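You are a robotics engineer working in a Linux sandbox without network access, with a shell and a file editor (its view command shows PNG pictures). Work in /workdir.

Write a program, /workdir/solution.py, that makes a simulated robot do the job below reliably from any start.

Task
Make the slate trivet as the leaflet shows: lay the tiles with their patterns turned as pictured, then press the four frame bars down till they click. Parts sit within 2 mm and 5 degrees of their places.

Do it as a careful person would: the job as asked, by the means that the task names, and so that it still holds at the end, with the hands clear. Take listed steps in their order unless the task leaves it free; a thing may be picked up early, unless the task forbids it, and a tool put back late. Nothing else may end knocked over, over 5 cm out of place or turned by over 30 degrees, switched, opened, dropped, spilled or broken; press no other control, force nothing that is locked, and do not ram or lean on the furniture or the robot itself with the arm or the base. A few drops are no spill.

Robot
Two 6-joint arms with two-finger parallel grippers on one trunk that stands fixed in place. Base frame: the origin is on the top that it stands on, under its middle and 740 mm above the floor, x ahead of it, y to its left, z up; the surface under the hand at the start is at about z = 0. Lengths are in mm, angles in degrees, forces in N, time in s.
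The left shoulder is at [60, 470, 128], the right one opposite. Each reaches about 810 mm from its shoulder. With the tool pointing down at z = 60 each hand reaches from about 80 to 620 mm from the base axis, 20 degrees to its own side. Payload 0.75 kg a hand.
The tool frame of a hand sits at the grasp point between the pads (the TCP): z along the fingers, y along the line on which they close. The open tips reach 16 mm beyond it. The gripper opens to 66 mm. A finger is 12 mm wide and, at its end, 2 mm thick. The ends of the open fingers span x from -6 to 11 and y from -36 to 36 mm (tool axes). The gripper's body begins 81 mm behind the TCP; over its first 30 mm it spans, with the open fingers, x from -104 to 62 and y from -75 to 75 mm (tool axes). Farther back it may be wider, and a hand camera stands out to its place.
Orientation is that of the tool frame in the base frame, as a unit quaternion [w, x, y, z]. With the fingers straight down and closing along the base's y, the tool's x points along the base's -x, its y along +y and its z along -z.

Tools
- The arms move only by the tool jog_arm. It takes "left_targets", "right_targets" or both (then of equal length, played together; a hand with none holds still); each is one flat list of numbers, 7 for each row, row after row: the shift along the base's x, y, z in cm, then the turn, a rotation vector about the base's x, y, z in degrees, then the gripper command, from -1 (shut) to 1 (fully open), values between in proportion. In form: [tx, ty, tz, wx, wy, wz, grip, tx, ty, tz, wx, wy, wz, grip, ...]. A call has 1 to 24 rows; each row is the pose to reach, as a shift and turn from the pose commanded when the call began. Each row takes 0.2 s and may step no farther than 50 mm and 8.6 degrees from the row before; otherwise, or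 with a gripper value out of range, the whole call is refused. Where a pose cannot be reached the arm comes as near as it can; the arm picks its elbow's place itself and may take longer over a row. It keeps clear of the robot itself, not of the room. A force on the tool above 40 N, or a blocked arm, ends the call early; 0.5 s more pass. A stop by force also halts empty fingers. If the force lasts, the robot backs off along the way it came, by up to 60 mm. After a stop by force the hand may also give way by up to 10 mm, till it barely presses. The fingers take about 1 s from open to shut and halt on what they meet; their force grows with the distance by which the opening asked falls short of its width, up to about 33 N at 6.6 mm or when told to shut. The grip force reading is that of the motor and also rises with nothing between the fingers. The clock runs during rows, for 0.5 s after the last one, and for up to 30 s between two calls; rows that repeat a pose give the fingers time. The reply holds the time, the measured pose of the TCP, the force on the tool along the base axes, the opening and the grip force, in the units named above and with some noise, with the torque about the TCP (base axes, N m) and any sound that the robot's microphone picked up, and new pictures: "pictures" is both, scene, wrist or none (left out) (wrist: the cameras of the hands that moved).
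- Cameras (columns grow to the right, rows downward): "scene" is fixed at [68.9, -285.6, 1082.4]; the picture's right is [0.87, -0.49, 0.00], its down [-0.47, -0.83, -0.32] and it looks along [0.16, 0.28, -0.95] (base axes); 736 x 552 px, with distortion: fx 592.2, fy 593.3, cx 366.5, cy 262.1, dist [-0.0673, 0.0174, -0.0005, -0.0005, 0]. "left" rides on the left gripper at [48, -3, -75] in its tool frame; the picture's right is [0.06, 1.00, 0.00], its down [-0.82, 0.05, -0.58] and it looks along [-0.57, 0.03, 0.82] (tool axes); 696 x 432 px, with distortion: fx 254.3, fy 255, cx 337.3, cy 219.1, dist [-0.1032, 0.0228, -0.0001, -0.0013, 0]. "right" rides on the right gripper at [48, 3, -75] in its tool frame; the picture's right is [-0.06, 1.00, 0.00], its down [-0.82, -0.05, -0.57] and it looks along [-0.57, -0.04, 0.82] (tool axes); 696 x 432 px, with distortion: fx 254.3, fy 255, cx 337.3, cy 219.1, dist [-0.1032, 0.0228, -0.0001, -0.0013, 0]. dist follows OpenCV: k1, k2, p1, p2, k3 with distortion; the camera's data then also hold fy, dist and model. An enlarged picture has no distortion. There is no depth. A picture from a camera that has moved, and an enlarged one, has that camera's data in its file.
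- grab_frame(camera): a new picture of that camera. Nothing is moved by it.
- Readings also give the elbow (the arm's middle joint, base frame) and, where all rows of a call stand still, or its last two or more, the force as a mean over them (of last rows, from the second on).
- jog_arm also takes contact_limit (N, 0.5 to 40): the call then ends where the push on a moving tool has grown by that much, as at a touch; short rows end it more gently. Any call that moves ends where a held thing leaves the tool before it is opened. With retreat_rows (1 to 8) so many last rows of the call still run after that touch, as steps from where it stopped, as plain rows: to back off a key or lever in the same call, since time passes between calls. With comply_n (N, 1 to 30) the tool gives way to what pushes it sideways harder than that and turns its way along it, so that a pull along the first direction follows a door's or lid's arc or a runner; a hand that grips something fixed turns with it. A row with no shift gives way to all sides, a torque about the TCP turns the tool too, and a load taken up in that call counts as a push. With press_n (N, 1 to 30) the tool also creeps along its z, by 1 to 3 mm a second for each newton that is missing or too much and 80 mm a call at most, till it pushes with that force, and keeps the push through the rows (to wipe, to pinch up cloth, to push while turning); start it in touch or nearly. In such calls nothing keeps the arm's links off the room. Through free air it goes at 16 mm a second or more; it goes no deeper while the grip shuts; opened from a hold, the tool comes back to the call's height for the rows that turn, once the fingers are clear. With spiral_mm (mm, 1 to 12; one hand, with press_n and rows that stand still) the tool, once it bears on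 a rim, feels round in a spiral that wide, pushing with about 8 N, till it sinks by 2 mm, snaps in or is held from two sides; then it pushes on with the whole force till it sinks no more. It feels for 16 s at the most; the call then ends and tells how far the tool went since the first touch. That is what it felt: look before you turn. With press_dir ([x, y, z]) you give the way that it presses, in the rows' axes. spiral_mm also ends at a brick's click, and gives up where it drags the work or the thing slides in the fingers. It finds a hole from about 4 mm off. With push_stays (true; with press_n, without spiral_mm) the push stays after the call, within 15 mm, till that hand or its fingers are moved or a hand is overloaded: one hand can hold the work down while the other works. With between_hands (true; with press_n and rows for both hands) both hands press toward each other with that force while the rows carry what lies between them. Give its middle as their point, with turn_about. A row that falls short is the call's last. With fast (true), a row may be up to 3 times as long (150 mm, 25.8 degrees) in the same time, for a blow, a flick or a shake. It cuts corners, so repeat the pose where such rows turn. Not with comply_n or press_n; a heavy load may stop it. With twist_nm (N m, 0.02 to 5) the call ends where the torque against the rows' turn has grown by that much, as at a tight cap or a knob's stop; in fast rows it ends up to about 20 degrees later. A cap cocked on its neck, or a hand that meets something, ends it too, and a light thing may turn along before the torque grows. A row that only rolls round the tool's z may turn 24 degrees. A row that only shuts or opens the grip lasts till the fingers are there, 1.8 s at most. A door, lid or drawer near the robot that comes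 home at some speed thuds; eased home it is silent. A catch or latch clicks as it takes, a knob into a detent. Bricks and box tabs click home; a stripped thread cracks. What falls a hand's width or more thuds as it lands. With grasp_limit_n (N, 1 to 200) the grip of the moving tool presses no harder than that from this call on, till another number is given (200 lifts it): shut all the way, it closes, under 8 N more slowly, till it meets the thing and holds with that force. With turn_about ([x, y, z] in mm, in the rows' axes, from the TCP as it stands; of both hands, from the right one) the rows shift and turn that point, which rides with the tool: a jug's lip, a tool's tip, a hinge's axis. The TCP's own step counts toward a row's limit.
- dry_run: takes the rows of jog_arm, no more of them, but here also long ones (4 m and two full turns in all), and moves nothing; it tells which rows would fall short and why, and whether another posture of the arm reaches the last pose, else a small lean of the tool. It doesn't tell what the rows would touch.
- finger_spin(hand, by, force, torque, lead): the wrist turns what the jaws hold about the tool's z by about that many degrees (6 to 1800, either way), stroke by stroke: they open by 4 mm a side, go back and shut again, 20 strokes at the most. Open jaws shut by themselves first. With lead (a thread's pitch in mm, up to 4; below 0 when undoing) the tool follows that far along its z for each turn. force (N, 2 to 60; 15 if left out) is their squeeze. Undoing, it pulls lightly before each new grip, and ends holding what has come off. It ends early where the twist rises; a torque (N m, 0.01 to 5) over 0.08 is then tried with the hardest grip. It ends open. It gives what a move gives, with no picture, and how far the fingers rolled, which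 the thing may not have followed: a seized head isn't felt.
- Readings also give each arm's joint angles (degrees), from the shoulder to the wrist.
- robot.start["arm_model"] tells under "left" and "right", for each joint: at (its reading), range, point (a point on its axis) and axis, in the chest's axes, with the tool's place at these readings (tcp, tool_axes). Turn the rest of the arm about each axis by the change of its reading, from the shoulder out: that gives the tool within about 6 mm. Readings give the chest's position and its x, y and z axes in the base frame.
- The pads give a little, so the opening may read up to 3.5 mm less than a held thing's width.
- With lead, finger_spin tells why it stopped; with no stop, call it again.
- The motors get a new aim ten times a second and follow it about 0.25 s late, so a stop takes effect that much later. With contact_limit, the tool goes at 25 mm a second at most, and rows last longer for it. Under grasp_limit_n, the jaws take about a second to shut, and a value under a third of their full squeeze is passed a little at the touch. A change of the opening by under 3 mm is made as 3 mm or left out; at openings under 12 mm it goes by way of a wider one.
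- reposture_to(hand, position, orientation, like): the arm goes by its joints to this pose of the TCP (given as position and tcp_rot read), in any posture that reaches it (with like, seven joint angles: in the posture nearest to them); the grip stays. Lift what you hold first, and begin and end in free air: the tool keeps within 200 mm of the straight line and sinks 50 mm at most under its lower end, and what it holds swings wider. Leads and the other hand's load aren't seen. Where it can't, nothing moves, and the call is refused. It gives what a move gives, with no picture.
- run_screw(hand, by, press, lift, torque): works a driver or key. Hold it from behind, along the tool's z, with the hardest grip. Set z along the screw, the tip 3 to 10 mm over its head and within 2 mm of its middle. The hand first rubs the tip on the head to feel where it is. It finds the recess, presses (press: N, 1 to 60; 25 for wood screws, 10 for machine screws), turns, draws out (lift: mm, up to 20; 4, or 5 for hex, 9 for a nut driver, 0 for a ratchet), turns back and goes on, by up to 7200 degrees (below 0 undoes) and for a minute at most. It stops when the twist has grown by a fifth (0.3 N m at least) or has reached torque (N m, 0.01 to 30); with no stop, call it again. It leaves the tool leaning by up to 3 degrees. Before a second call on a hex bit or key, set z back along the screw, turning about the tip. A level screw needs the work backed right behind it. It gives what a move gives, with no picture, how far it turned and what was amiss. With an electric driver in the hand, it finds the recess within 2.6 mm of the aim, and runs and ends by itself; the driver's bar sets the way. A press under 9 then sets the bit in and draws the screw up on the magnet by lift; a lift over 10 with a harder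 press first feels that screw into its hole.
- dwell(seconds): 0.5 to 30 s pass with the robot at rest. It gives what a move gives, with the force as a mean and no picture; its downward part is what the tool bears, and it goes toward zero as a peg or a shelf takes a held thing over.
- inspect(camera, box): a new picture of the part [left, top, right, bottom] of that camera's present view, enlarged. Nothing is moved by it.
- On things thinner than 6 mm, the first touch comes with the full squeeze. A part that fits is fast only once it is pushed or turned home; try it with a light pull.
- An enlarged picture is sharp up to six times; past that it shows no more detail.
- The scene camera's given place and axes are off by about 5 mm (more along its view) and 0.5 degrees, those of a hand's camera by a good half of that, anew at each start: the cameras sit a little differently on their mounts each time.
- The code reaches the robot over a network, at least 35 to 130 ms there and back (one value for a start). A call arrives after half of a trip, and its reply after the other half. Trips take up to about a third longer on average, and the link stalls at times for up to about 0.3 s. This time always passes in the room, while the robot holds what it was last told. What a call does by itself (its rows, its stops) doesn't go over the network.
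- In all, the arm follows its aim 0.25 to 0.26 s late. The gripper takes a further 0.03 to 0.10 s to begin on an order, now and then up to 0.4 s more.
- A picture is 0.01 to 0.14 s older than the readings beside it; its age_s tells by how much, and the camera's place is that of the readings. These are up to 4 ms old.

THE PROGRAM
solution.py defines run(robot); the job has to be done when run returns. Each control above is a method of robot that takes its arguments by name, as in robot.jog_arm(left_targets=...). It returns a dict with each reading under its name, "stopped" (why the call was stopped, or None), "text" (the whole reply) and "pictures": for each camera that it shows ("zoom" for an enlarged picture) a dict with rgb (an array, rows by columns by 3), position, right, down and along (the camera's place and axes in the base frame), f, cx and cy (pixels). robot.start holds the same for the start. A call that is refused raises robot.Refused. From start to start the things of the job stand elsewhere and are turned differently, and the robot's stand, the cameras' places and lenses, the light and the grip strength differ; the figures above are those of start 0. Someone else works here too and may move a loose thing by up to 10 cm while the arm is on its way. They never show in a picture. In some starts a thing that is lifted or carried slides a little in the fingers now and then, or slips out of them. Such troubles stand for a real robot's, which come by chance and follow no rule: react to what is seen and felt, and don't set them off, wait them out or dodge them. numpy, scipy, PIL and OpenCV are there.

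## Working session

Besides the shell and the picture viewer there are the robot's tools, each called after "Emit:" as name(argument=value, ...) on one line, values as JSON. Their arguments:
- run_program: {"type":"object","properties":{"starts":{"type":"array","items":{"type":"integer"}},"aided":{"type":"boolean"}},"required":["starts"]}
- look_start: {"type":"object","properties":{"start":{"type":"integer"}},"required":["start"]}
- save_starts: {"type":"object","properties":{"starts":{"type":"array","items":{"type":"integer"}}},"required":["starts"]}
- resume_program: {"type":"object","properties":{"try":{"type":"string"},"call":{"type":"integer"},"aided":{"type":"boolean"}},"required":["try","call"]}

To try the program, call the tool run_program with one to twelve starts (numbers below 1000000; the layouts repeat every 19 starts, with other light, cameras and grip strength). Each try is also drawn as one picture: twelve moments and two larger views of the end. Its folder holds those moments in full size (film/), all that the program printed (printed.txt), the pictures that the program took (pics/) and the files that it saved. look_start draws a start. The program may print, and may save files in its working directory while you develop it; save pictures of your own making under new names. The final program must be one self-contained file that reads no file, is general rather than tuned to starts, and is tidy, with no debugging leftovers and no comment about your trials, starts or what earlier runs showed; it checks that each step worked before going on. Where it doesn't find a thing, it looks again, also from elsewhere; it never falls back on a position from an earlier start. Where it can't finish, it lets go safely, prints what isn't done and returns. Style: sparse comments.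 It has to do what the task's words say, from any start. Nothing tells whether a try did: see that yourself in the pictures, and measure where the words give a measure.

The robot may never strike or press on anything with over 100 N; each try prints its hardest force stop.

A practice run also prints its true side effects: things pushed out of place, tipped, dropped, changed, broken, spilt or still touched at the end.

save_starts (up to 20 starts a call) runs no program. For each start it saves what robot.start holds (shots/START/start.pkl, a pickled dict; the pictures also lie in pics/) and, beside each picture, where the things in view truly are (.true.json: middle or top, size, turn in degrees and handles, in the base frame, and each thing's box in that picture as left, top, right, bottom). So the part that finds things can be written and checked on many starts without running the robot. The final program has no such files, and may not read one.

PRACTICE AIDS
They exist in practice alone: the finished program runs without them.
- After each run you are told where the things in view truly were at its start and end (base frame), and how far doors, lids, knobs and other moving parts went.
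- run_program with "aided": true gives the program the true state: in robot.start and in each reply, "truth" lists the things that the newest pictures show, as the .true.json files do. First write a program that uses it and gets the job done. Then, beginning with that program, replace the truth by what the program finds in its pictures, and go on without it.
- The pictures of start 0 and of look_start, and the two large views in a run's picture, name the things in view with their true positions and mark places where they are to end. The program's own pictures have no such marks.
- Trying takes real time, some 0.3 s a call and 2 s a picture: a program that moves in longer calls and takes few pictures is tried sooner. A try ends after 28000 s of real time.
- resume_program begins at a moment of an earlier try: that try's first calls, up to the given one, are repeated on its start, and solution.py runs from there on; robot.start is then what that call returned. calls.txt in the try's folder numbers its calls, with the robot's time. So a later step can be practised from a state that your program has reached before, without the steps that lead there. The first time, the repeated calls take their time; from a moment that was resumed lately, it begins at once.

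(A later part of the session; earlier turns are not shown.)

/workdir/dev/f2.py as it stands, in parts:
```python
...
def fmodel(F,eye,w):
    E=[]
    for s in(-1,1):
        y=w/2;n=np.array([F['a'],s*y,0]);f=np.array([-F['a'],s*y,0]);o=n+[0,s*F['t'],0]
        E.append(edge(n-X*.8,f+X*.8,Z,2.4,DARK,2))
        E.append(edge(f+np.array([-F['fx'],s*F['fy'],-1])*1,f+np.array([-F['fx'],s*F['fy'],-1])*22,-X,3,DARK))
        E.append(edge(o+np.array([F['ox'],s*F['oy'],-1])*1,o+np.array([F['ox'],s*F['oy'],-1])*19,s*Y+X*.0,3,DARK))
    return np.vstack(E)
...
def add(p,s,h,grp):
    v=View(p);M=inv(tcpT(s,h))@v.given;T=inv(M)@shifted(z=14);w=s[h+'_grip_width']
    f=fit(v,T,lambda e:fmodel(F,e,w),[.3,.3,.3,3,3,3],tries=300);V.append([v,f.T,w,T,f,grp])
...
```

View /workdir/tmp/a.png

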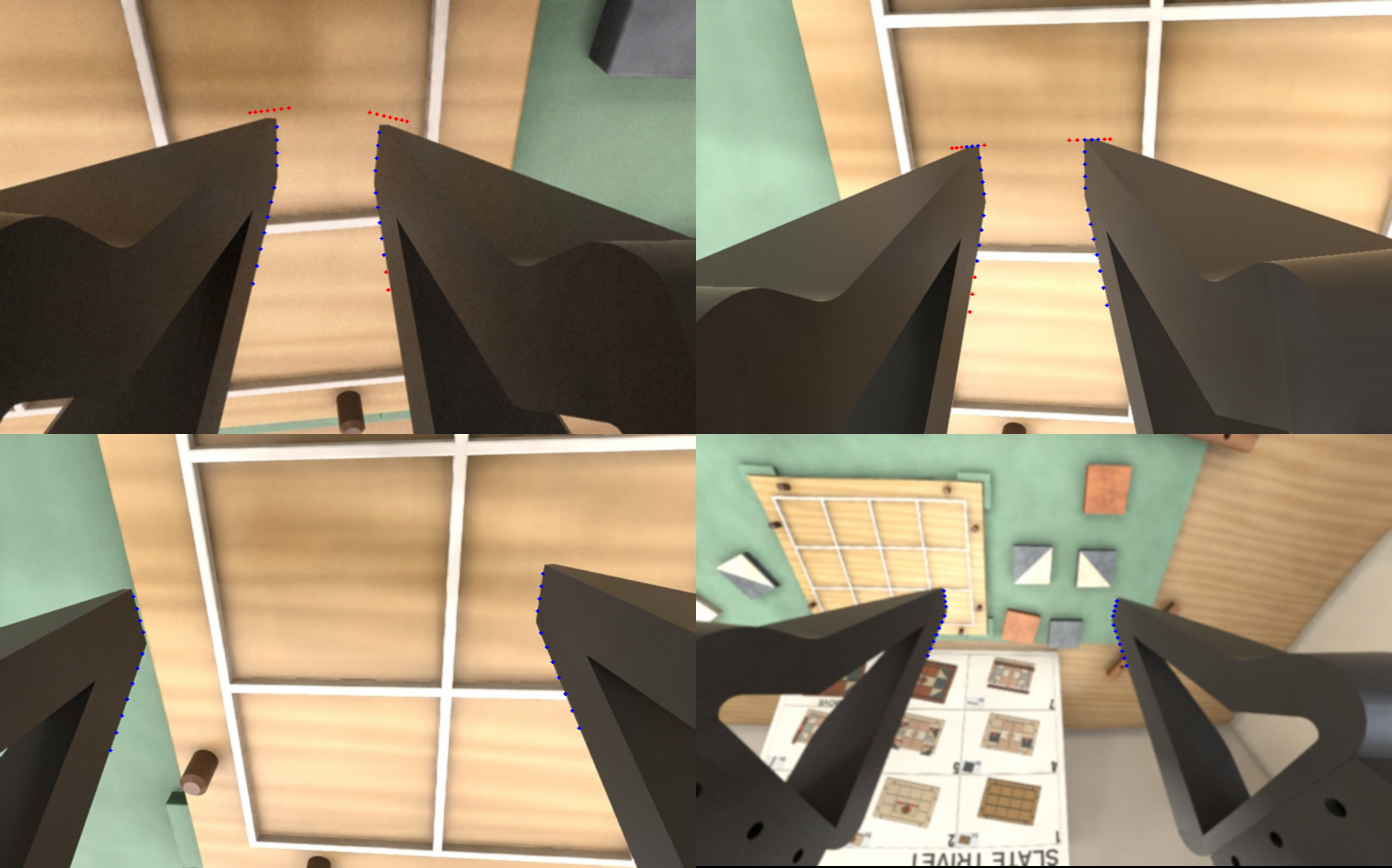

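```bash
cd /workdir/dev; sed -i 's/,s\*Y+X\*.0,3,DARK/,X+Z,3,DARK/; s/^F=dict.*/F=dict(a=5.7,t=1.6,fx=0.2,fy=0.07,ox=0.3,oy=0.45)/; s/shifted(z=14)/shifted(x=3,z=16)/; s/\*1,f+np.array(\[-F\[.fx.\],s\*F\[.fy.\],-1\])\*22/*1,f+np.array([-F["fx"],s*F["fy"],-1])*16/' f2.py; time python3 f2.py
```

```text
{'a': 5.538, 't': 1.777, 'fx': 0.1, 'fy': 0.021, 'ox': 0.271, 'oy': 0.322} 0.36550134047160454 [-0.   -0.   -0.   -0.26 -0.04 -0.23] [0.03 0.02 0.04 2.8  1.93 2.95] 0.575
{'a': 5.791, 't': 2.293, 'fx': 0.357, 'fy': 0.188, 'ox': 0.16, 'oy': 0.487} 0.3447749842308559 [-0.01 -0.   -0.   -0.16 -0.04 -0.12] [0.11 0.03 0.17 2.75 1.94 2.92] 0.55
{'a': 5.338, 't': 2.554, 'fx': 0.318, 'fy': 0.136, 'ox': 0.216, 'oy': 0.38} 0.1726465836899864 [-0.01 -0.    0.   -0.06 -0.04  0.07] [0.1  0.01 0.18 2.76 1.94 2.95] 0.575
{'a': 5.176, 't': 2.664, 'fx': 0.297, 'fy': 0.105, 'ox': 0.228, 'oy': 0.359} 0.167699515058156 [-0.   -0.    0.    0.01 -0.03  0.1 ] [0.04 0.   0.08 2.77 1.95 2.95] 0.625
[[ 3.9   2.05  4.61  0.76 -0.99  5.49  6.8   2.38 -2.47 -5.87  0.76  0.47 -2.38  0.61 -3.09  0.03 -0.76 -2.61 -0.94 -1.46 -1.66 -4.16 -1.61  0.27  1.22 -4.35 -0.95
   1.95  0.05  3.74  0.98  2.49  1.1  -4.02 -1.11 -2.22  3.4  -2.16 -1.71  1.77]
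 [ 0.77  0.28 -0.99 -0.96  0.65  0.15 -2.15  0.33 -0.7   1.43 -2.23  2.76 -0.38 -1.34  0.83 -1.73 -2.4  -0.2   4.74 -2.14 -0.23  0.12  0.52 -1.68  2.79  1.93 -1.18
  -4.17  3.02 -1.79  2.24  0.25  0.66 -0.74 -0.19  1.12 -0.57 -5.    2.82  2.01]
 [ 9.44 -0.07 -1.46 -2.24  0.18 -2.52 -0.62 -0.43  1.8   3.7   2.19 -3.7   4.75 -1.6   3.19 -2.   -2.85 -1.14 -0.16 -1.77 -1.42 -0.81 -6.09  0.95  1.09  4.39 -0.82
   0.94 -4.3  -0.02 -2.26  0.72  1.06  5.65  3.28  0.53 -1.26  2.15  0.21 -4.54]]
real	0m38.096s
user	0m38.785s
sys	0m0.259s
```

View /workdir/tmp/a.png

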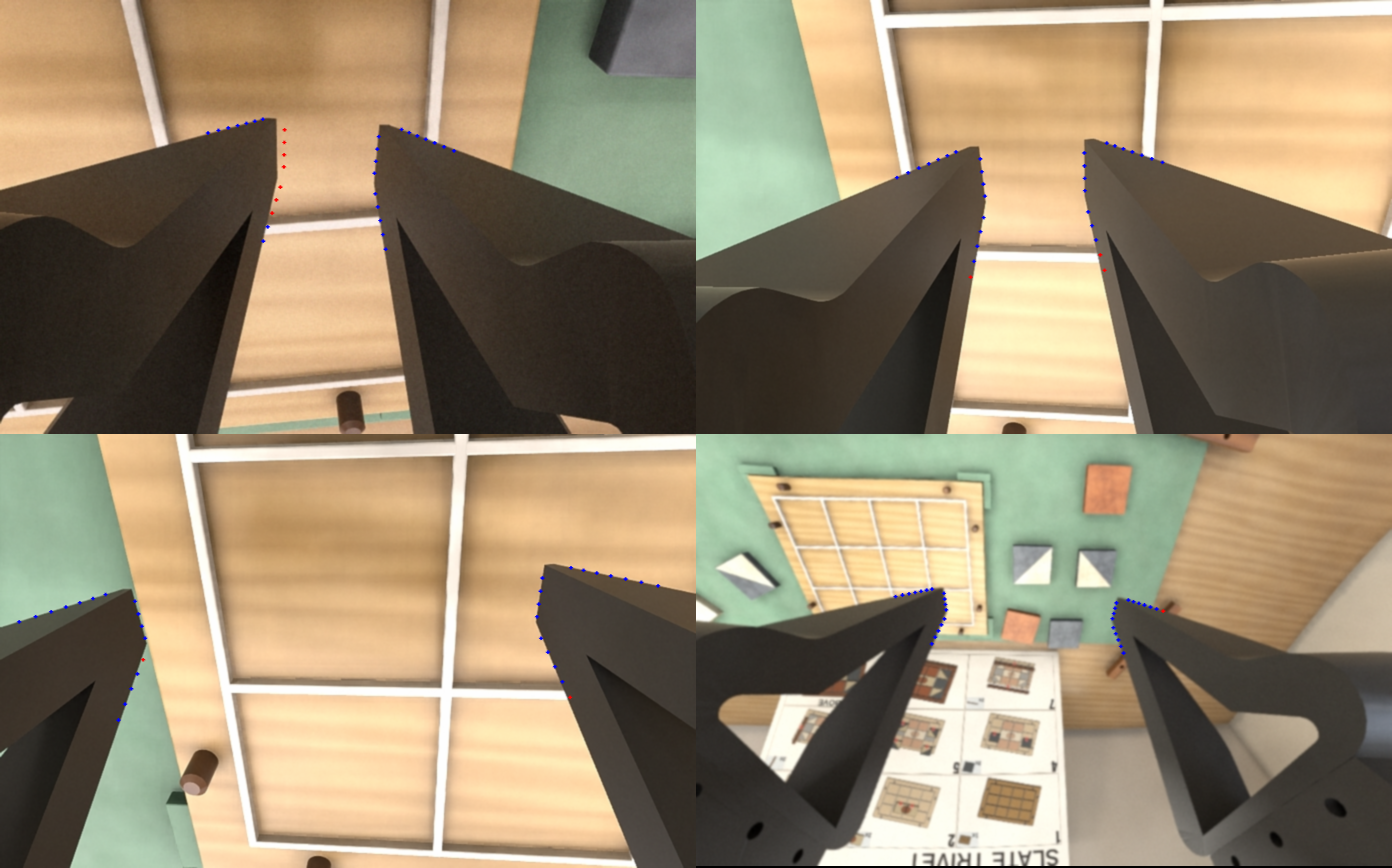

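```bash
cd /workdir; ls -la . dev runs shots | head -120; cat dev/p1.py dev/p2.py
```

```text
.:
total 40
drwxr-xr-x  8 agent agent 4096 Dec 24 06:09 .
drwxr-xr-x 22 root  root  4096 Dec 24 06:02 ..
drwxr-xr-x  2 agent agent 4096 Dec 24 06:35 dev
drwxr-xr-x  2 agent agent 4096 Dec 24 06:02 pics
drwxr-xr-x  8 agent agent 4096 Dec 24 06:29 runs
drwxr-xr-x 21 agent agent 4096 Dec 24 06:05 shots
-rw-r--r--  1 agent agent 5029 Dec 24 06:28 solution.py
drwxr-xr-x  3 agent agent 4096 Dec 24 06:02 start0
drwxr-xr-x  2 agent agent 4096 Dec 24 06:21 tmp

dev:
total 96
drwxr-xr-x 2 agent agent 4096 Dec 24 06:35 .
drwxr-xr-x 8 agent agent 4096 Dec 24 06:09 ..
-rw-r--r-- 1 agent agent  508 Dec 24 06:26 a1.py
-rw-r--r-- 1 agent agent 1815 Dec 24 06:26 a2.py
-rw-r--r-- 1 agent agent 1600 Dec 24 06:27 a3.py
-rw-r--r-- 1 agent agent  710 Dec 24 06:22 f1.py
-rw-r--r-- 1 agent agent 2446 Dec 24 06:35 f2.py
-rw-r--r-- 1 agent agent 1173 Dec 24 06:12 g0.py
-rw-r--r-- 1 agent agent 4690 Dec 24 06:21 g1.py
-rw-r--r-- 1 agent agent 1437 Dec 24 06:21 g2.py
-rw-r--r-- 1 agent agent 3668 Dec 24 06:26 g3.py
-rw-r--r-- 1 agent agent 1247 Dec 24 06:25 g4.py
-rw-r--r-- 1 agent agent  702 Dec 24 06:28 logw.py
-rw-r--r-- 1 agent agent 1655 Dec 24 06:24 p1.py
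-rw-r--r-- 1 agent agent 7831 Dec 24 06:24 p2.py
-rw-r--r-- 1 agent agent  801 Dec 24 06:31 plot.py
-rw-r--r-- 1 agent agent  711 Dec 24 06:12 t1.py
-rw-r--r-- 1 agent agent  844 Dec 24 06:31 t2.py
-rw-r--r-- 1 agent agent  791 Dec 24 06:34 t3.py
-rw-r--r-- 1 agent agent 1161 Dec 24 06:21 util.py
-rw-r--r-- 1 agent agent 1502 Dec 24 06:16 x0.py
-rw-r--r-- 1 agent agent 1317 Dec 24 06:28 x1.py

runs:
total 32
drwxr-xr-x 8 agent agent 4096 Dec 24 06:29 .
drwxr-xr-x 8 agent agent 4096 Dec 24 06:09 ..
drwxr-xr-x 3 agent agent 4096 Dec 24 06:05 002_start1
drwxr-xr-x 4 agent agent 4096 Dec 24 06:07 003_start7
drwxr-xr-x 4 agent agent 4096 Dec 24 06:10 004_start7
drwxr-xr-x 4 agent agent 4096 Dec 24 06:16 005_start10
drwxr-xr-x 4 agent agent 4096 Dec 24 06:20 006_start10
drwxr-xr-x 4 agent agent 4096 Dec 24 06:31 007_start10

shots:
total 84
drwxr-xr-x 21 agent agent 4096 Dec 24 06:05 .
drwxr-xr-x  8 agent agent 4096 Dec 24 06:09 ..
drwxr-xr-x  3 agent agent 4096 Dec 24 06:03 0
drwxr-xr-x  3 agent agent 4096 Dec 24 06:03 1
drwxr-xr-x  3 agent agent 4096 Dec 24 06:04 10
drwxr-xr-x  3 agent agent 4096 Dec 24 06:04 11
drwxr-xr-x  3 agent agent 4096 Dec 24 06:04 12
drwxr-xr-x  3 agent agent 4096 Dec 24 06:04 13
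drwxr-xr-x  3 agent agent 4096 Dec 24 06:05 14
drwxr-xr-x  3 agent agent 4096 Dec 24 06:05 15
drwxr-xr-x  3 agent agent 4096 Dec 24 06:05 16
drwxr-xr-x  3 agent agent 4096 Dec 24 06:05 17
drwxr-xr-x  3 agent agent 4096 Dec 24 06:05 18
drwxr-xr-x  3 agent agent 4096 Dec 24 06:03 2
drwxr-xr-x  3 agent agent 4096 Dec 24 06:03 3
drwxr-xr-x  3 agent agent 4096 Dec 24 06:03 4
drwxr-xr-x  3 agent agent 4096 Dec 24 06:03 5
drwxr-xr-x  3 agent agent 4096 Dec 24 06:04 6
drwxr-xr-x  3 agent agent 4096 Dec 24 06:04 7
drwxr-xr-x  3 agent agent 4096 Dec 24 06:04 8
drwxr-xr-x  3 agent agent 4096 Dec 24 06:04 9
"""Lays the tiles of the slate trivet and presses its frame bars home.

Every part is found in pictures by fitting its edges. The hand cameras measure the
part and the base together, so that the soft arms' errors drop out.
"""
import itertools

import cv2
import numpy as np
from scipy.spatial.transform import Rotation

X, Y, Z = np.eye(3)


# ---------------------------------------------------------------- poses

def pose(turn=(0, 0, 0), shift=(0, 0, 0)):
    """4x4 pose from a rotation vector in degrees and a shift in mm."""
    T = np.eye(4)
    T[:3, :3] = cv2.Rodrigues(np.radians(np.asarray(turn, float)))[0]
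    T[:3, 3] = shift
    return T


def shifted(x=0.0, y=0.0, z=0.0):
    return pose(shift=(x, y, z))


def inv(T):
    U = np.eye(4)
    U[:3, :3] = T[:3, :3].T
    U[:3, 3] = -T[:3, :3].T @ T[:3, 3]
    return U


def apply(T, points):
    return np.asarray(points, float) @ T[:3, :3].T + T[:3, 3]


def turn_of(T):
    return Rotation.from_matrix(T[:3, :3]).as_rotvec(degrees=True)


def gap(A, B):
    """Turn and shift, in the common frame's axes, that lead from pose A to pose B."""
    return turn_of(B[:3, :3] @ A[:3, :3].T), B[:3, 3] - A[:3, 3]


def about(point, turn, shift=(0, 0, 0)):
    return pose(shift=np.add(point, shift)) @ pose(turn) @ pose(shift=np.negative(point))


def heading(T):
    return np.degrees(np.arctan2(T[1, 0], T[0, 0]))


def lean(T):
    return np.degrees(np.arccos(np.clip(T[2, 2], -1, 1)))


def wrap(angle, period=360.0):
    return (angle + period / 2) % period - period / 2


def length(v):
    return np.linalg.norm(v, axis=-1)


def unit(v):
    return v / (length(v)[..., None] + 1e-12)


# ---------------------------------------------------------------- edge fitting

class View:
    """One picture with its lens; `given` is the camera's pose as the robot reports it."""

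    def __init__(self, picture):
        self.rgb = cv2.GaussianBlur(picture["rgb"].astype(np.float32), (0, 0), 0.7)
        self.size = np.array(self.rgb.shape[1::-1])
        self.focal = np.array([picture["f"], picture.get("fy", picture["f"])])
        self.centre = np.array([picture["cx"], picture["cy"]])
        self.dist = picture.get("dist")
        u, _, vt = np.linalg.svd(np.stack([picture[k] for k in ("right", "down", "along")], 1))
        self.given = pose(shift=picture["position"])
        self.given[:3, :3] = u @ vt
        self.clear = np.ones(self.rgb.shape[:2], np.uint8)

    def pixels(self, points):
        xy = np.clip(points[..., :2] / np.maximum(points[..., 2:], 1.0), -20, 20)
        if self.dist is not None:
            k1, k2, p1, p2, k3 = self.dist
            x, y = xy[..., 0], xy[..., 1]
            r = x * x + y * y
            g = 1 + r * (k1 + r * (k2 + r * k3))
            xy = np.stack([x * g + 2 * p1 * x * y + p2 * (r + 2 * x * x),
                           y * g + 2 * p2 * x * y + p1 * (r + 2 * y * y)], -1)
        return np.clip(xy * self.focal + self.centre, -2e4, 2e4)

    def colours(self, uv):
        maps = uv.reshape(len(uv), -1, 2).astype(np.float32)
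        out = cv2.remap(self.rgb, maps, None, cv2.INTER_LINEAR, borderMode=cv2.BORDER_REPLICATE)
        return out.reshape(*uv.shape[:-1], 3)

    def shows(self, uv):
        inside = ((uv > 2) & (uv < self.size - 3)).all(-1)
        at = np.clip(np.rint(uv), 0, self.size - 1).astype(int)
        return inside & (self.clear[at[..., 1], at[..., 0]] > 0)

    def cover(self, points, margin):
        """Marks the outline of these points (camera frame), grown by margin px, as hidden."""
        hull = cv2.convexHull(np.rint(self.pixels(points)).astype(np.int32))
        cv2.fillConvexPoly(self.clear, hull, 0)
        cv2.polylines(self.clear, [hull], True, 0, max(1, int(2 * margin)))


ANY, DARK, LIGHT = np.zeros(3), np.full(3, -0.58), np.full(3, 0.58)
WHITE, WOOD = np.array([0.0, 0.35, 0.94]), np.array([0.9, -0.3, -0.3])


def edge(a, b, outward, step, colour=ANY, weight=1.0):
    """Short pieces of the line a-b: middle, half span, outward side, colour step inward, weight."""
    a, b = np.asarray(a, float), np.asarray(b, float)
    n = max(1, int(round(length(b - a) / step)))
    middles = a + (np.arange(n)[:, None] + 0.5) / n * (b - a)
    rest = np.r_[0.45 * (b - a) / n, outward, colour, weight]
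    return np.hstack([middles, np.tile(rest, (n, 1))])


def unhidden(points, eye, boxes, margin=0.6):
    """Which points the eye sees past the boxes, each given as (pose, size)."""
    seen = np.ones(len(points), bool)
    for T, size in boxes:
        start = apply(inv(T), eye)
        ray = apply(inv(T), points) - start
        ray[abs(ray) < 1e-9] = 1e-9
        half = np.asarray(size) / 2 + margin
        a, b = (-half - start) / ray, (half - start) / ray
        near, far = np.minimum(a, b).max(1), np.maximum(a, b).min(1)
        seen &= ~((near < far) & (near < 1) & (far > 0))
    return seen


def edge_peaks(view, middle, span, normal, colour, reach, count):
    """Offsets along each normal, and strengths, of the sharpest colour steps within reach."""
    offsets = np.arange(-np.ceil(reach.max()) - 2, np.ceil(reach.max()) + 2.1)
    line = middle[:, None] + offsets[:, None] * normal[:, None]
    strip = line[:, None] + np.linspace(-1, 1, 7)[:, None, None] * span[:, None, None]
    profile = view.colours(strip).mean(1)
    step = profile[:, :-2] - profile[:, 2:]
    signed = (step * colour[:, None]).sum(2)
    slope = np.where(colour.any(1)[:, None], signed, length(step))
    level = profile[:, 1:-1].mean(2)
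    slope = slope * (130 / (level + 30)) ** 0.5
    a, b, c = slope[:, :-2], slope[:, 1:-1], slope[:, 2:]
    where = offsets[2:-2] + 0.5 * (a - c) / np.minimum(a - 2 * b + c, -1e-6)
    peak = (b >= a) & (b > c) & (abs(where) <= reach[:, None]) & view.shows(line[:, 2:-2])
    height = np.where(peak, np.maximum(b - 4, 0), 0)
    best = np.argsort(-height, 1)[:, :count]
    height = np.take_along_axis(height, best, 1)
    return np.clip(np.take_along_axis(where, best, 1), -999, 999), height / (height + 14)


class Fit:
    """A fitted pose, the share of its edges that the picture bears out, and its spread."""

    def __init__(self, T, support=0.0, pieces=0, spread=None, score=0.0):
        self.T, self.support, self.pieces, self.score = T, support, pieces, score
        self.spread = np.full(6, 99.0) if spread is None else spread


def fit(view, T, model, doubt, pivot=(0, 0, 0), boxes=(), tries=150):
    """Fits a model's pose T in the camera frame, starting from many guesses at once.

    model(eye) gives the edges seen from eye. doubt is the spread of T: turns about the
    pivot and shifts, in the model's axes. boxes (camera frame) may hide edges.
    """
    doubt = np.asarray(doubt, float)
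    rng = np.random.default_rng(0)
    moved, result = np.zeros(6), Fit(T)
    for scale, starts in ((1.0, tries), (0.25, tries // 4), (0.0, 1)):
        now = T @ about(pivot, moved[:3], moved[3:])
        pieces = model(inv(now)[:3, 3])
        points = apply(now, pieces[:, :3])
        middle = view.pixels(points)
        span = view.pixels(apply(now, pieces[:, :3] + pieces[:, 3:6])) - middle
        keep = (points[:, 2] > 25) & (length(span) > 0.8) & unhidden(points, np.zeros(3), boxes)
        keep &= view.shows(middle + span) & view.shows(middle - span)
        if keep.sum() < 8:
            return Fit(now)
        pieces, middle, span = pieces[keep], middle[keep], span[keep]
        normal = unit(span) @ np.array([[0.0, 1.0], [-1.0, 0.0]])
        outward = view.pixels(apply(now, pieces[:, :3] + 0.5 * pieces[:, 6:9])) - middle
        normal *= np.where((normal * outward).sum(1) < 0, -1, 1)[:, None]
        J = np.stack([((view.pixels(apply(T @ about(pivot, d[:3], d[3:]), pieces[:, :3])) - middle)
                       * normal).sum(1) / 0.01 for d in moved + 0.01 * np.eye(6)], 1)
        sway = np.minimum(scale * length(J * doubt), 28.0)
        where, strength = edge_peaks(view, middle, span, normal, pieces[:, 9:12],
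                                     2.5 * sway + 3.0, 6 if scale else 2)
        weight = pieces[:, 12]
        guesses = rng.normal(size=(starts, 6)) * doubt * scale
        guesses[0] = 0
        widths = np.geomspace(np.full(len(J), 0.8), 0.8 + 0.45 * sway, 12 if scale else 5)[::-1]
        for width in widths:
            miss = where - (guesses @ J.T)[..., None]
            near = strength * np.exp(-0.5 * (miss / width[:, None]) ** 2)
            share = near / (near.sum(2, keepdims=True) + 0.15)
            trust = share.sum(2) * weight / width ** 2
            pull = (share * miss).sum(2) * weight / width ** 2
            stiffness = np.einsum("sn,ni,nj->sij", trust, J, J, optimize=True) + np.diag(doubt ** -2.0)
            push = pull @ J - (guesses + moved) / doubt ** 2
            guesses = guesses + np.linalg.solve(stiffness, push[..., None])[..., 0]
        miss = where - (guesses @ J.T)[..., None]
        near = (strength * np.exp(-0.5 * (miss / (1.0 + 0.04 * sway[:, None])) ** 2)).max(2)
        scores = np.log1p(near / 0.15) @ weight - 0.5 * (((guesses + moved) / doubt) ** 2).sum(1)
        best = scores.argmax()
        moved = moved + guesses[best]
        result = Fit(T @ about(pivot, moved[:3], moved[3:]),
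                     (near[best] > 0.15) @ weight / weight.sum(), len(J),
                     np.sqrt(np.diag(np.linalg.inv(stiffness[best]))), scores[best])
        result.dbg = (pieces, middle, normal, where, strength, miss[best], near[best])  # DEV
    return result
```

```bash
cd /workdir/dev; for f in g3.py f2.py x1.py x0.py logw.py util.py plot.py; do echo "#### $f"; cat $f; done
```

```text
#### g3.py
from util import *
for f in ('p1','p2'): exec(open(f'/workdir/dev/{f}.py').read())
G=dict(rw=2.49,L=245.,W=193.,pr=3.46,lx=88.43,ly=86.,sx=50.63,sy=114.37)
def basemodel(G,eye):
    E=[]
    for ax,(n,m) in enumerate(((3,4),(4,3))):
        u,v=np.eye(3)[ax],np.eye(3)[1-ax]
        for i in range(n+1):
            for s in(-1,1):
                side=(eye[ax]-(i-n/2)*52)*s/eye[2]
                for j in range(m):
                    c=u*((i-n/2)*52+s*G['rw']/2)+v*(j-(m-1)/2)*52
                    E.append(edge(c-21*v+Z*3,c+21*v+Z*3,s*u,10,WHITE,1 if side<0 else .5))
        for s in(-1,1):
            c=s*u*(G['W'],G['L'])[ax]/2;r=(95,68)[ax]
            far=(eye[ax]-s*(95,122)[ax])*s<0
            if far: E.append(edge(c-r*v,c+r*v,s*u,10,WOOD,0.99))
    for a in(-1,1):
        for b in(-1,1):
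            for c in(np.array([a*G['lx'],b*G['ly'],0]),np.array([a*G['sx'],b*G['sy'],0])):
                t=unit(np.cross(Z,eye-c))
                for s in(-1,1): E.append(edge(c+s*t*G['pr']+Z*1,c+s*t*G['pr']+Z*7,s*t,3,DARK,0.97))
    return np.vstack(E)
def crude(v):
    y=int(v.centre[1]-68/254.3*v.focal[1]);v.clear[max(y,0):]=0
def show(v,f,rgb=None):
    a=np.clip(v.rgb,0,255).astype(np.uint8).copy() if rgb is None else rgb
    if not hasattr(f,'dbg'): return a
    pieces,near=f.dbg[0],f.dbg[6]
    for uv,n in zip(v.pixels(apply(f.T,pieces[:,:3])),near):
        cv2.circle(a,(int(uv[0]*16),int(uv[1]*16)),20,(0,0,255) if n>.15 else (255,0,0),-1,cv2.LINE_AA,4)
    return a
def bundle(V,model,G,keys,doubt,its=4,prior=None):
    for it in range(its):
        rows=[];n=len(V)
        for j,v in enumerate(V):
            f=fit(v[0],v[1],lambda e:model(G,e,*v[2:]),doubt,tries=8);v[1]=f.T
            eye=inv(f.T)[:3,3];full=model(G,eye,*v[2:]);pieces,middle,normal,where,strength,miss,near=f.dbg
            idx=length(full[None,:,:3]-pieces[:,None,:3]).argmin(1)
            k=(strength*np.exp(-.5*(miss/2)**2)).argmax(1);r=np.arange(len(k));tgt=middle+where[r,k][:,None]*normal;ok=strength[r,k]>.2
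            res=lambda T,g:((v[0].pixels(apply(T,model(g,eye,*v[2:])[idx,:3]))-tgt)*normal).sum(1)[ok]
            r0=res(f.T,G);A=np.zeros((len(r0),6*n+len(keys)))
            for a in range(6): d=np.eye(6)[a]*1e-3;A[:,6*j+a]=(res(f.T@pose(d[:3],d[3:]),G)-r0)/1e-3
            for a,kk in enumerate(keys): A[:,6*n+a]=(res(f.T,{**G,kk:G[kk]+1e-3})-r0)/1e-3
            rows.append((A,r0))
        A=np.vstack([r[0] for r in rows]);r=np.concatenate([r[1] for r in rows]);x=np.zeros(A.shape[1])
        for _ in range(12):
            w=1/(1+((r+A@x)/.8)**2);x=np.linalg.solve((A.T*w)@A+1e-3*np.eye(len(x)),-(A.T*w)@r)
        for j,v in enumerate(V): v[1]=v[1]@pose(x[6*j:6*j+3],x[6*j+3:6*j+6])
        for j,k in enumerate(keys): G[k]+=x[6*n+j]
        print({k:round(float(v),2) for k,v in G.items()},len(r),np.median(abs(r+A@x)).round(3))
if __name__=='__main__':
    B=shifted(375,0,20);out=[];V=[]
    for i,n,k,last,fs in frames('../runs/006_start10'):
        if n!='inspect' or k['box'][1]>0: continue
        v=View(pic(fs['zoom']));crude(v);h=k['camera'];tcp=np.array(last[h+'_position'])
        f=fit(v,inv(v.given)@B,lambda e:basemodel(G,e),[3.5,3.5,3.5,6,6,6],pivot=apply(inv(B),tcp))
        E=B@inv(f.T)@inv(v.given)
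        if 0:print(i,h,turn_of(E),apply(E,tcp)-tcp,f.pieces,round(f.support,2),end=' | ' if len(out)%2==0 else '\n')
        out.append((i,h,v,f,last))
        if f.support>.7 and f.pieces>70: V.append([v,f.T])
    print(len(V))
    bundle(V,basemodel,G,list(G),[.3,.3,.3,.5,.5,.5])
    ims=[]
    for v,T in V[1:9:2]:
        f=fit(v,T,lambda e:basemodel(G,e),[.3]*6);ims.append(show(v,f))
    save('a',tile(ims,2))
#### f2.py
from g3 import *
exec(open('x1.py').read())
F=dict(a=5.7,t=1.6,fx=0.2,fy=0.07,ox=0.3,oy=0.45)
def fmodel(F,eye,w):
    E=[]
    for s in(-1,1):
        y=w/2;n=np.array([F['a'],s*y,0]);f=np.array([-F['a'],s*y,0]);o=n+[0,s*F['t'],0]
        E.append(edge(n-X*.8,f+X*.8,Z,2.4,DARK,2))
        E.append(edge(f+np.array([-F['fx'],s*F['fy'],-1])*1,f+np.array([-F["fx"],s*F["fy"],-1])*16,-X,3,DARK))
        E.append(edge(o+np.array([F['ox'],s*F['oy'],-1])*1,o+np.array([F['ox'],s*F['oy'],-1])*19,X+Z,3,DARK))
    return np.vstack(E)
V=[]
def add(p,s,h,grp):
    v=View(p);M=inv(tcpT(s,h))@v.given;T=inv(M)@shifted(x=3,z=16);w=s[h+'_grip_width']
    f=fit(v,T,lambda e:fmodel(F,e,w),[.3,.3,.3,3,3,3],tries=300);V.append([v,f.T,w,T,f,grp])
for i in range(19):
    s=pickle.load(open(f'../shots/{i}/start.pkl','rb'))
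    for h in('left','right'): add(s['pictures'][h],s,h,(i,h))
for i,n,k,last,fs in frames('../runs/006_start10'):
    if n=='inspect' and k['box'][1]>0: add(pic(fs['zoom']),last,k['camera'],('z',k['camera']))
from scipy.optimize import least_squares
for it in range(4):
    D=[]
    for v in V:
        f=fit(v[0],v[1],lambda e:fmodel(F,e,v[2]),[.1,.1,.1,1.5,1.5,1.5]);v[4]=f;v[1]=f.T
        pieces,middle,normal,where,strength,miss,near=f.dbg;full=fmodel(F,None,v[2]);idx=length(full[None,:,:3]-pieces[:,None,:3]).argmin(1)
        k=strength.argmax(1);r=np.arange(len(k));ok=strength[r,k]>.3;D.append((idx[ok],(middle+where[r,k][:,None]*normal)[ok],normal[ok]))
    gs=sorted({v[5] for v in V},key=str);keys=list(F)
    def res(x):
        G=dict(zip(keys,x[:len(keys)]));r=[]
        for v,(idx,tg,n) in zip(V,D):
            d=x[len(keys)+6*gs.index(v[5]):][:6];P=fmodel(G,None,v[2])
            r.append(((v[0].pixels(apply(v[3]@pose(d[:3],d[3:]),P[np.minimum(idx,len(P)-1),:3]))-tg)*n).sum(1)/.3)
        return np.concatenate(r+[(x[len(keys):].reshape(-1,6)/[.3,.3,.3,10,10,10]).ravel()])
    x0=np.r_[list(F.values()),np.concatenate([np.r_[0,0,0,(inv(v[3])@v[1])[:3,3]] for v in [next(v for v in V if v[5]==g) for g in gs]])]
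    r=least_squares(res,x0,loss='soft_l1',max_nfev=6);F=dict(zip(keys,r.x[:len(keys)]));d=r.x[len(keys):].reshape(-1,6)
    for v in V: e=d[gs.index(v[5])];v[1]=v[3]@pose(e[:3],e[3:])
    print({k:round(float(v),3) for k,v in F.items()},np.median(abs(r.fun))*.3,d.mean(0),d.std(0),min(v[4].support for v in V),flush=True)
print(d[:,3:].T)
save('a',tile([show(V[i][0],V[i][4]) for i in(-1,-5,-8,0)],2))
#### x1.py
def tcpT(s,h):
    q=s[h+'_tcp_rot'];T=np.eye(4);T[:3,:3]=Rotation.from_quat([*q[1:],q[0]]).as_matrix();T[:3,3]=s[h+'_position'];return T
class Kin:
    def __init__(s,start,h):
        m=start['arm_model'][h];C=pose(shift=start['chest position']);C[:3,:3]=np.array(start['chest axes']).T
        k=[0,1,3,4,5,6];s.k=k;s.at=np.array(m['at'])[k];s.p=apply(C,np.array(m['point'])[k]);s.a=unit(np.array(m['axis'])[k]@C[:3,:3].T)
        T=pose(shift=m['tcp']);u,_,vt=np.linalg.svd(np.array(m['tool_axes']).T);T[:3,:3]=u@vt;s.T0=C@T
    def fk(s,q,full=False):
        T=np.eye(4);P=[];A=[]
        for p,a,d in zip(s.p,s.a,q-s.at):
            P.append(apply(T,p));A.append(T[:3,:3]@a);T=T@about(p,a*d)
        return (T@s.T0,np.array(P),np.array(A)) if full else T@s.T0
    def jac(s,q):
        T,P,A=s.fk(q,True);return T,np.vstack([A.T,np.radians(np.cross(A,T[:3,3]-P)).T])
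    def ik(s,T,q):
        for i in range(20):
            U,J=s.jac(q);e=np.r_[gap(U,T)];d=np.linalg.solve(J.T@J+1e-4*np.eye(6),J.T@e);q=q+d*min(1,20/max(abs(d).max(),1e-9))
            if abs(d).max()<1e-4: break
        return q
    def q(s,r,h):
        q=np.array(r[h+'_joint angles'])[s.k];U,J=s.jac(q);w=1/np.array([.06]*3+[.04]*3);A=J*w[:,None]
        return q+np.linalg.solve(A.T@A+np.eye(6)/.03**2,A.T@(np.r_[gap(U,tcpT(r,h))]*w))
#### x0.py
import numpy as np, pickle
from scipy.spatial.transform import Rotation as Rot
class Log:
    def __init__(s,robot):
        s.r=robot; s.start=robot.start; s.Refused=robot.Refused; s.log=[('start',{},s.strip(robot.start))]; s.last=robot.start
    def strip(s,r):
        d={k:v for k,v in r.items() if k!='pictures'}
        d['pictures']={c:{k:v for k,v in p.items() if k!='rgb'} for c,p in (r.get('pictures') or {}).items()}
        return d
    def __getattr__(s,n):
        f=getattr(s.r,n)
        def g(**k):
            r=f(**k); s.log.append((n,k,s.strip(r)))
            if 'left_position' in r: s.last=r
            return r
        return g
    def save(s): pickle.dump(s.log,open('log.pkl','wb'))
def pose(r,h):
    q=r[h+'_tcp_rot']; return Rot.from_quat([q[1],q[2],q[3],q[0]]),np.array(r[h+'_position'])
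DOWN=Rot.from_matrix(np.diag([-1.,1,-1]))
def jog(rb,h,d,w=(0,0,0),grip=1,hold=0,n=None,**k):
    d=np.array(d,float);w=np.array(w,float)
    n=n or int(max(1,np.ceil(np.linalg.norm(d)/30),np.ceil(np.linalg.norm(w)/7)))
    if n+hold>24:
        jog(rb,h,d/2,w/2,grip); return jog(rb,h,d/2,w/2,grip,hold,**k)
    rows=[]
    for i in list(range(1,n+1))+[n]*hold: rows+=[*(d*i/n/10),*(w*i/n),grip]
    return rb.jog_arm(**{h+'_targets':[float(v) for v in rows]},**k)
def goto(rb,h,p,R=DOWN,grip=1,it=2,**k):
    for i in range(it):
        R0,p0=pose(rb.last,h)
        r=jog(rb,h,np.array(p)-p0,(R*R0.inv()).as_rotvec(degrees=True),grip,hold=1,**(k if i==it-1 else {}))
    return r
#### logw.py
import pickle
class Log:
    def __init__(s,robot):
        s.r=robot; s.start=robot.start; s.Refused=robot.Refused; s.log=[('start',{},s.strip(robot.start))]; s.last=robot.start; s.notes=[]
    def strip(s,r):
        d={k:v for k,v in r.items() if k!='pictures'}
        d['pictures']={c:{k:v for k,v in p.items() if k!='rgb'} for c,p in (r.get('pictures') or {}).items()}
        return d
    def __getattr__(s,n):
        f=getattr(s.r,n)
        def g(**k):
            r=f(**k); s.log.append((n,k,s.strip(r)))
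            if 'left_position' in r: s.last=r
            return r
        return g
    def save(s): pickle.dump(s.log,open('log.pkl','wb')); pickle.dump(s.notes,open('notes.pkl','wb'))
#### util.py
import json,pickle,glob,os,numpy as np,cv2
from PIL import Image
np.set_printoptions(precision=2,suppress=True,linewidth=170)
def pic(path):
    d=json.load(open(path[:-4]+'.json')); d={k:(np.array(v) if isinstance(v,list) else v) for k,v in d.items()}
    d['rgb']=np.array(Image.open(path).convert('RGB')); return d
def log(run): return pickle.load(open(run+'/log.pkl','rb'))
def save(name,im): Image.fromarray(np.clip(im,0,255).astype(np.uint8)).save('/workdir/tmp/'+name+'.png')
def tile(ims,cols):
    h=max(i.shape[0] for i in ims);w=max(i.shape[1] for i in ims);rows=-(-len(ims)//cols)
    o=np.zeros((h*rows,w*cols,3),np.uint8)
    for n,i in enumerate(ims): o[n//cols*h:n//cols*h+i.shape[0],n%cols*w:n%cols*w+i.shape[1]]=np.clip(i,0,255)
    return o
def frames(run):
    L=log(run);g={}
    for f in sorted(glob.glob(run+'/pics/*.png')): g.setdefault(int(os.path.basename(f).split('_')[0]),[]).append(f)
    ks=sorted(g);out=[];j=0
    for i,(n,k,r) in enumerate(L):
        if 'left_position' in r: last=r
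        if r['pictures']:
            out.append((i,n,k,last,{os.path.basename(f)[:-4].split('_')[1]:f for f in g[ks[j]]}));j+=1
    return out
#### plot.py
from util import *
def plot(series,w=460,h=260,title='',pts=False):
    a=np.full((h,w,3),255,np.uint8);xs=np.concatenate([s[0] for s in series]);ys=np.concatenate([s[1] for s in series])
    x0,x1,y0,y1=xs.min(),xs.max()+1e-9,ys.min(),ys.max()+1e-9
    f=lambda x,y:(int(30+(x-x0)/(x1-x0)*(w-40)),int(h-15-(y-y0)/(y1-y0)*(h-35)))
    if y0<0<y1: cv2.line(a,f(x0,0),f(x1,0),(200,200,200))
    if x0<0<x1: cv2.line(a,f(0,y0),f(0,y1),(200,200,200))
    for s,c in zip(series,[(0,0,255),(255,0,0),(0,150,0),(0,0,0),(200,0,200),(200,150,0)]):
        P=[f(x,y) for x,y in zip(*s)]
        for p,q in zip(P,P[1:]):
            if not pts: cv2.line(a,p,q,c)
        for p in P: cv2.circle(a,p,2,c,-1)
    cv2.putText(a,f'{title} x[{x0:.2f},{x1:.2f}] y[{y0:.2f},{y1:.2f}]',(5,12),0,.42,(0,0,0))
    return a
```

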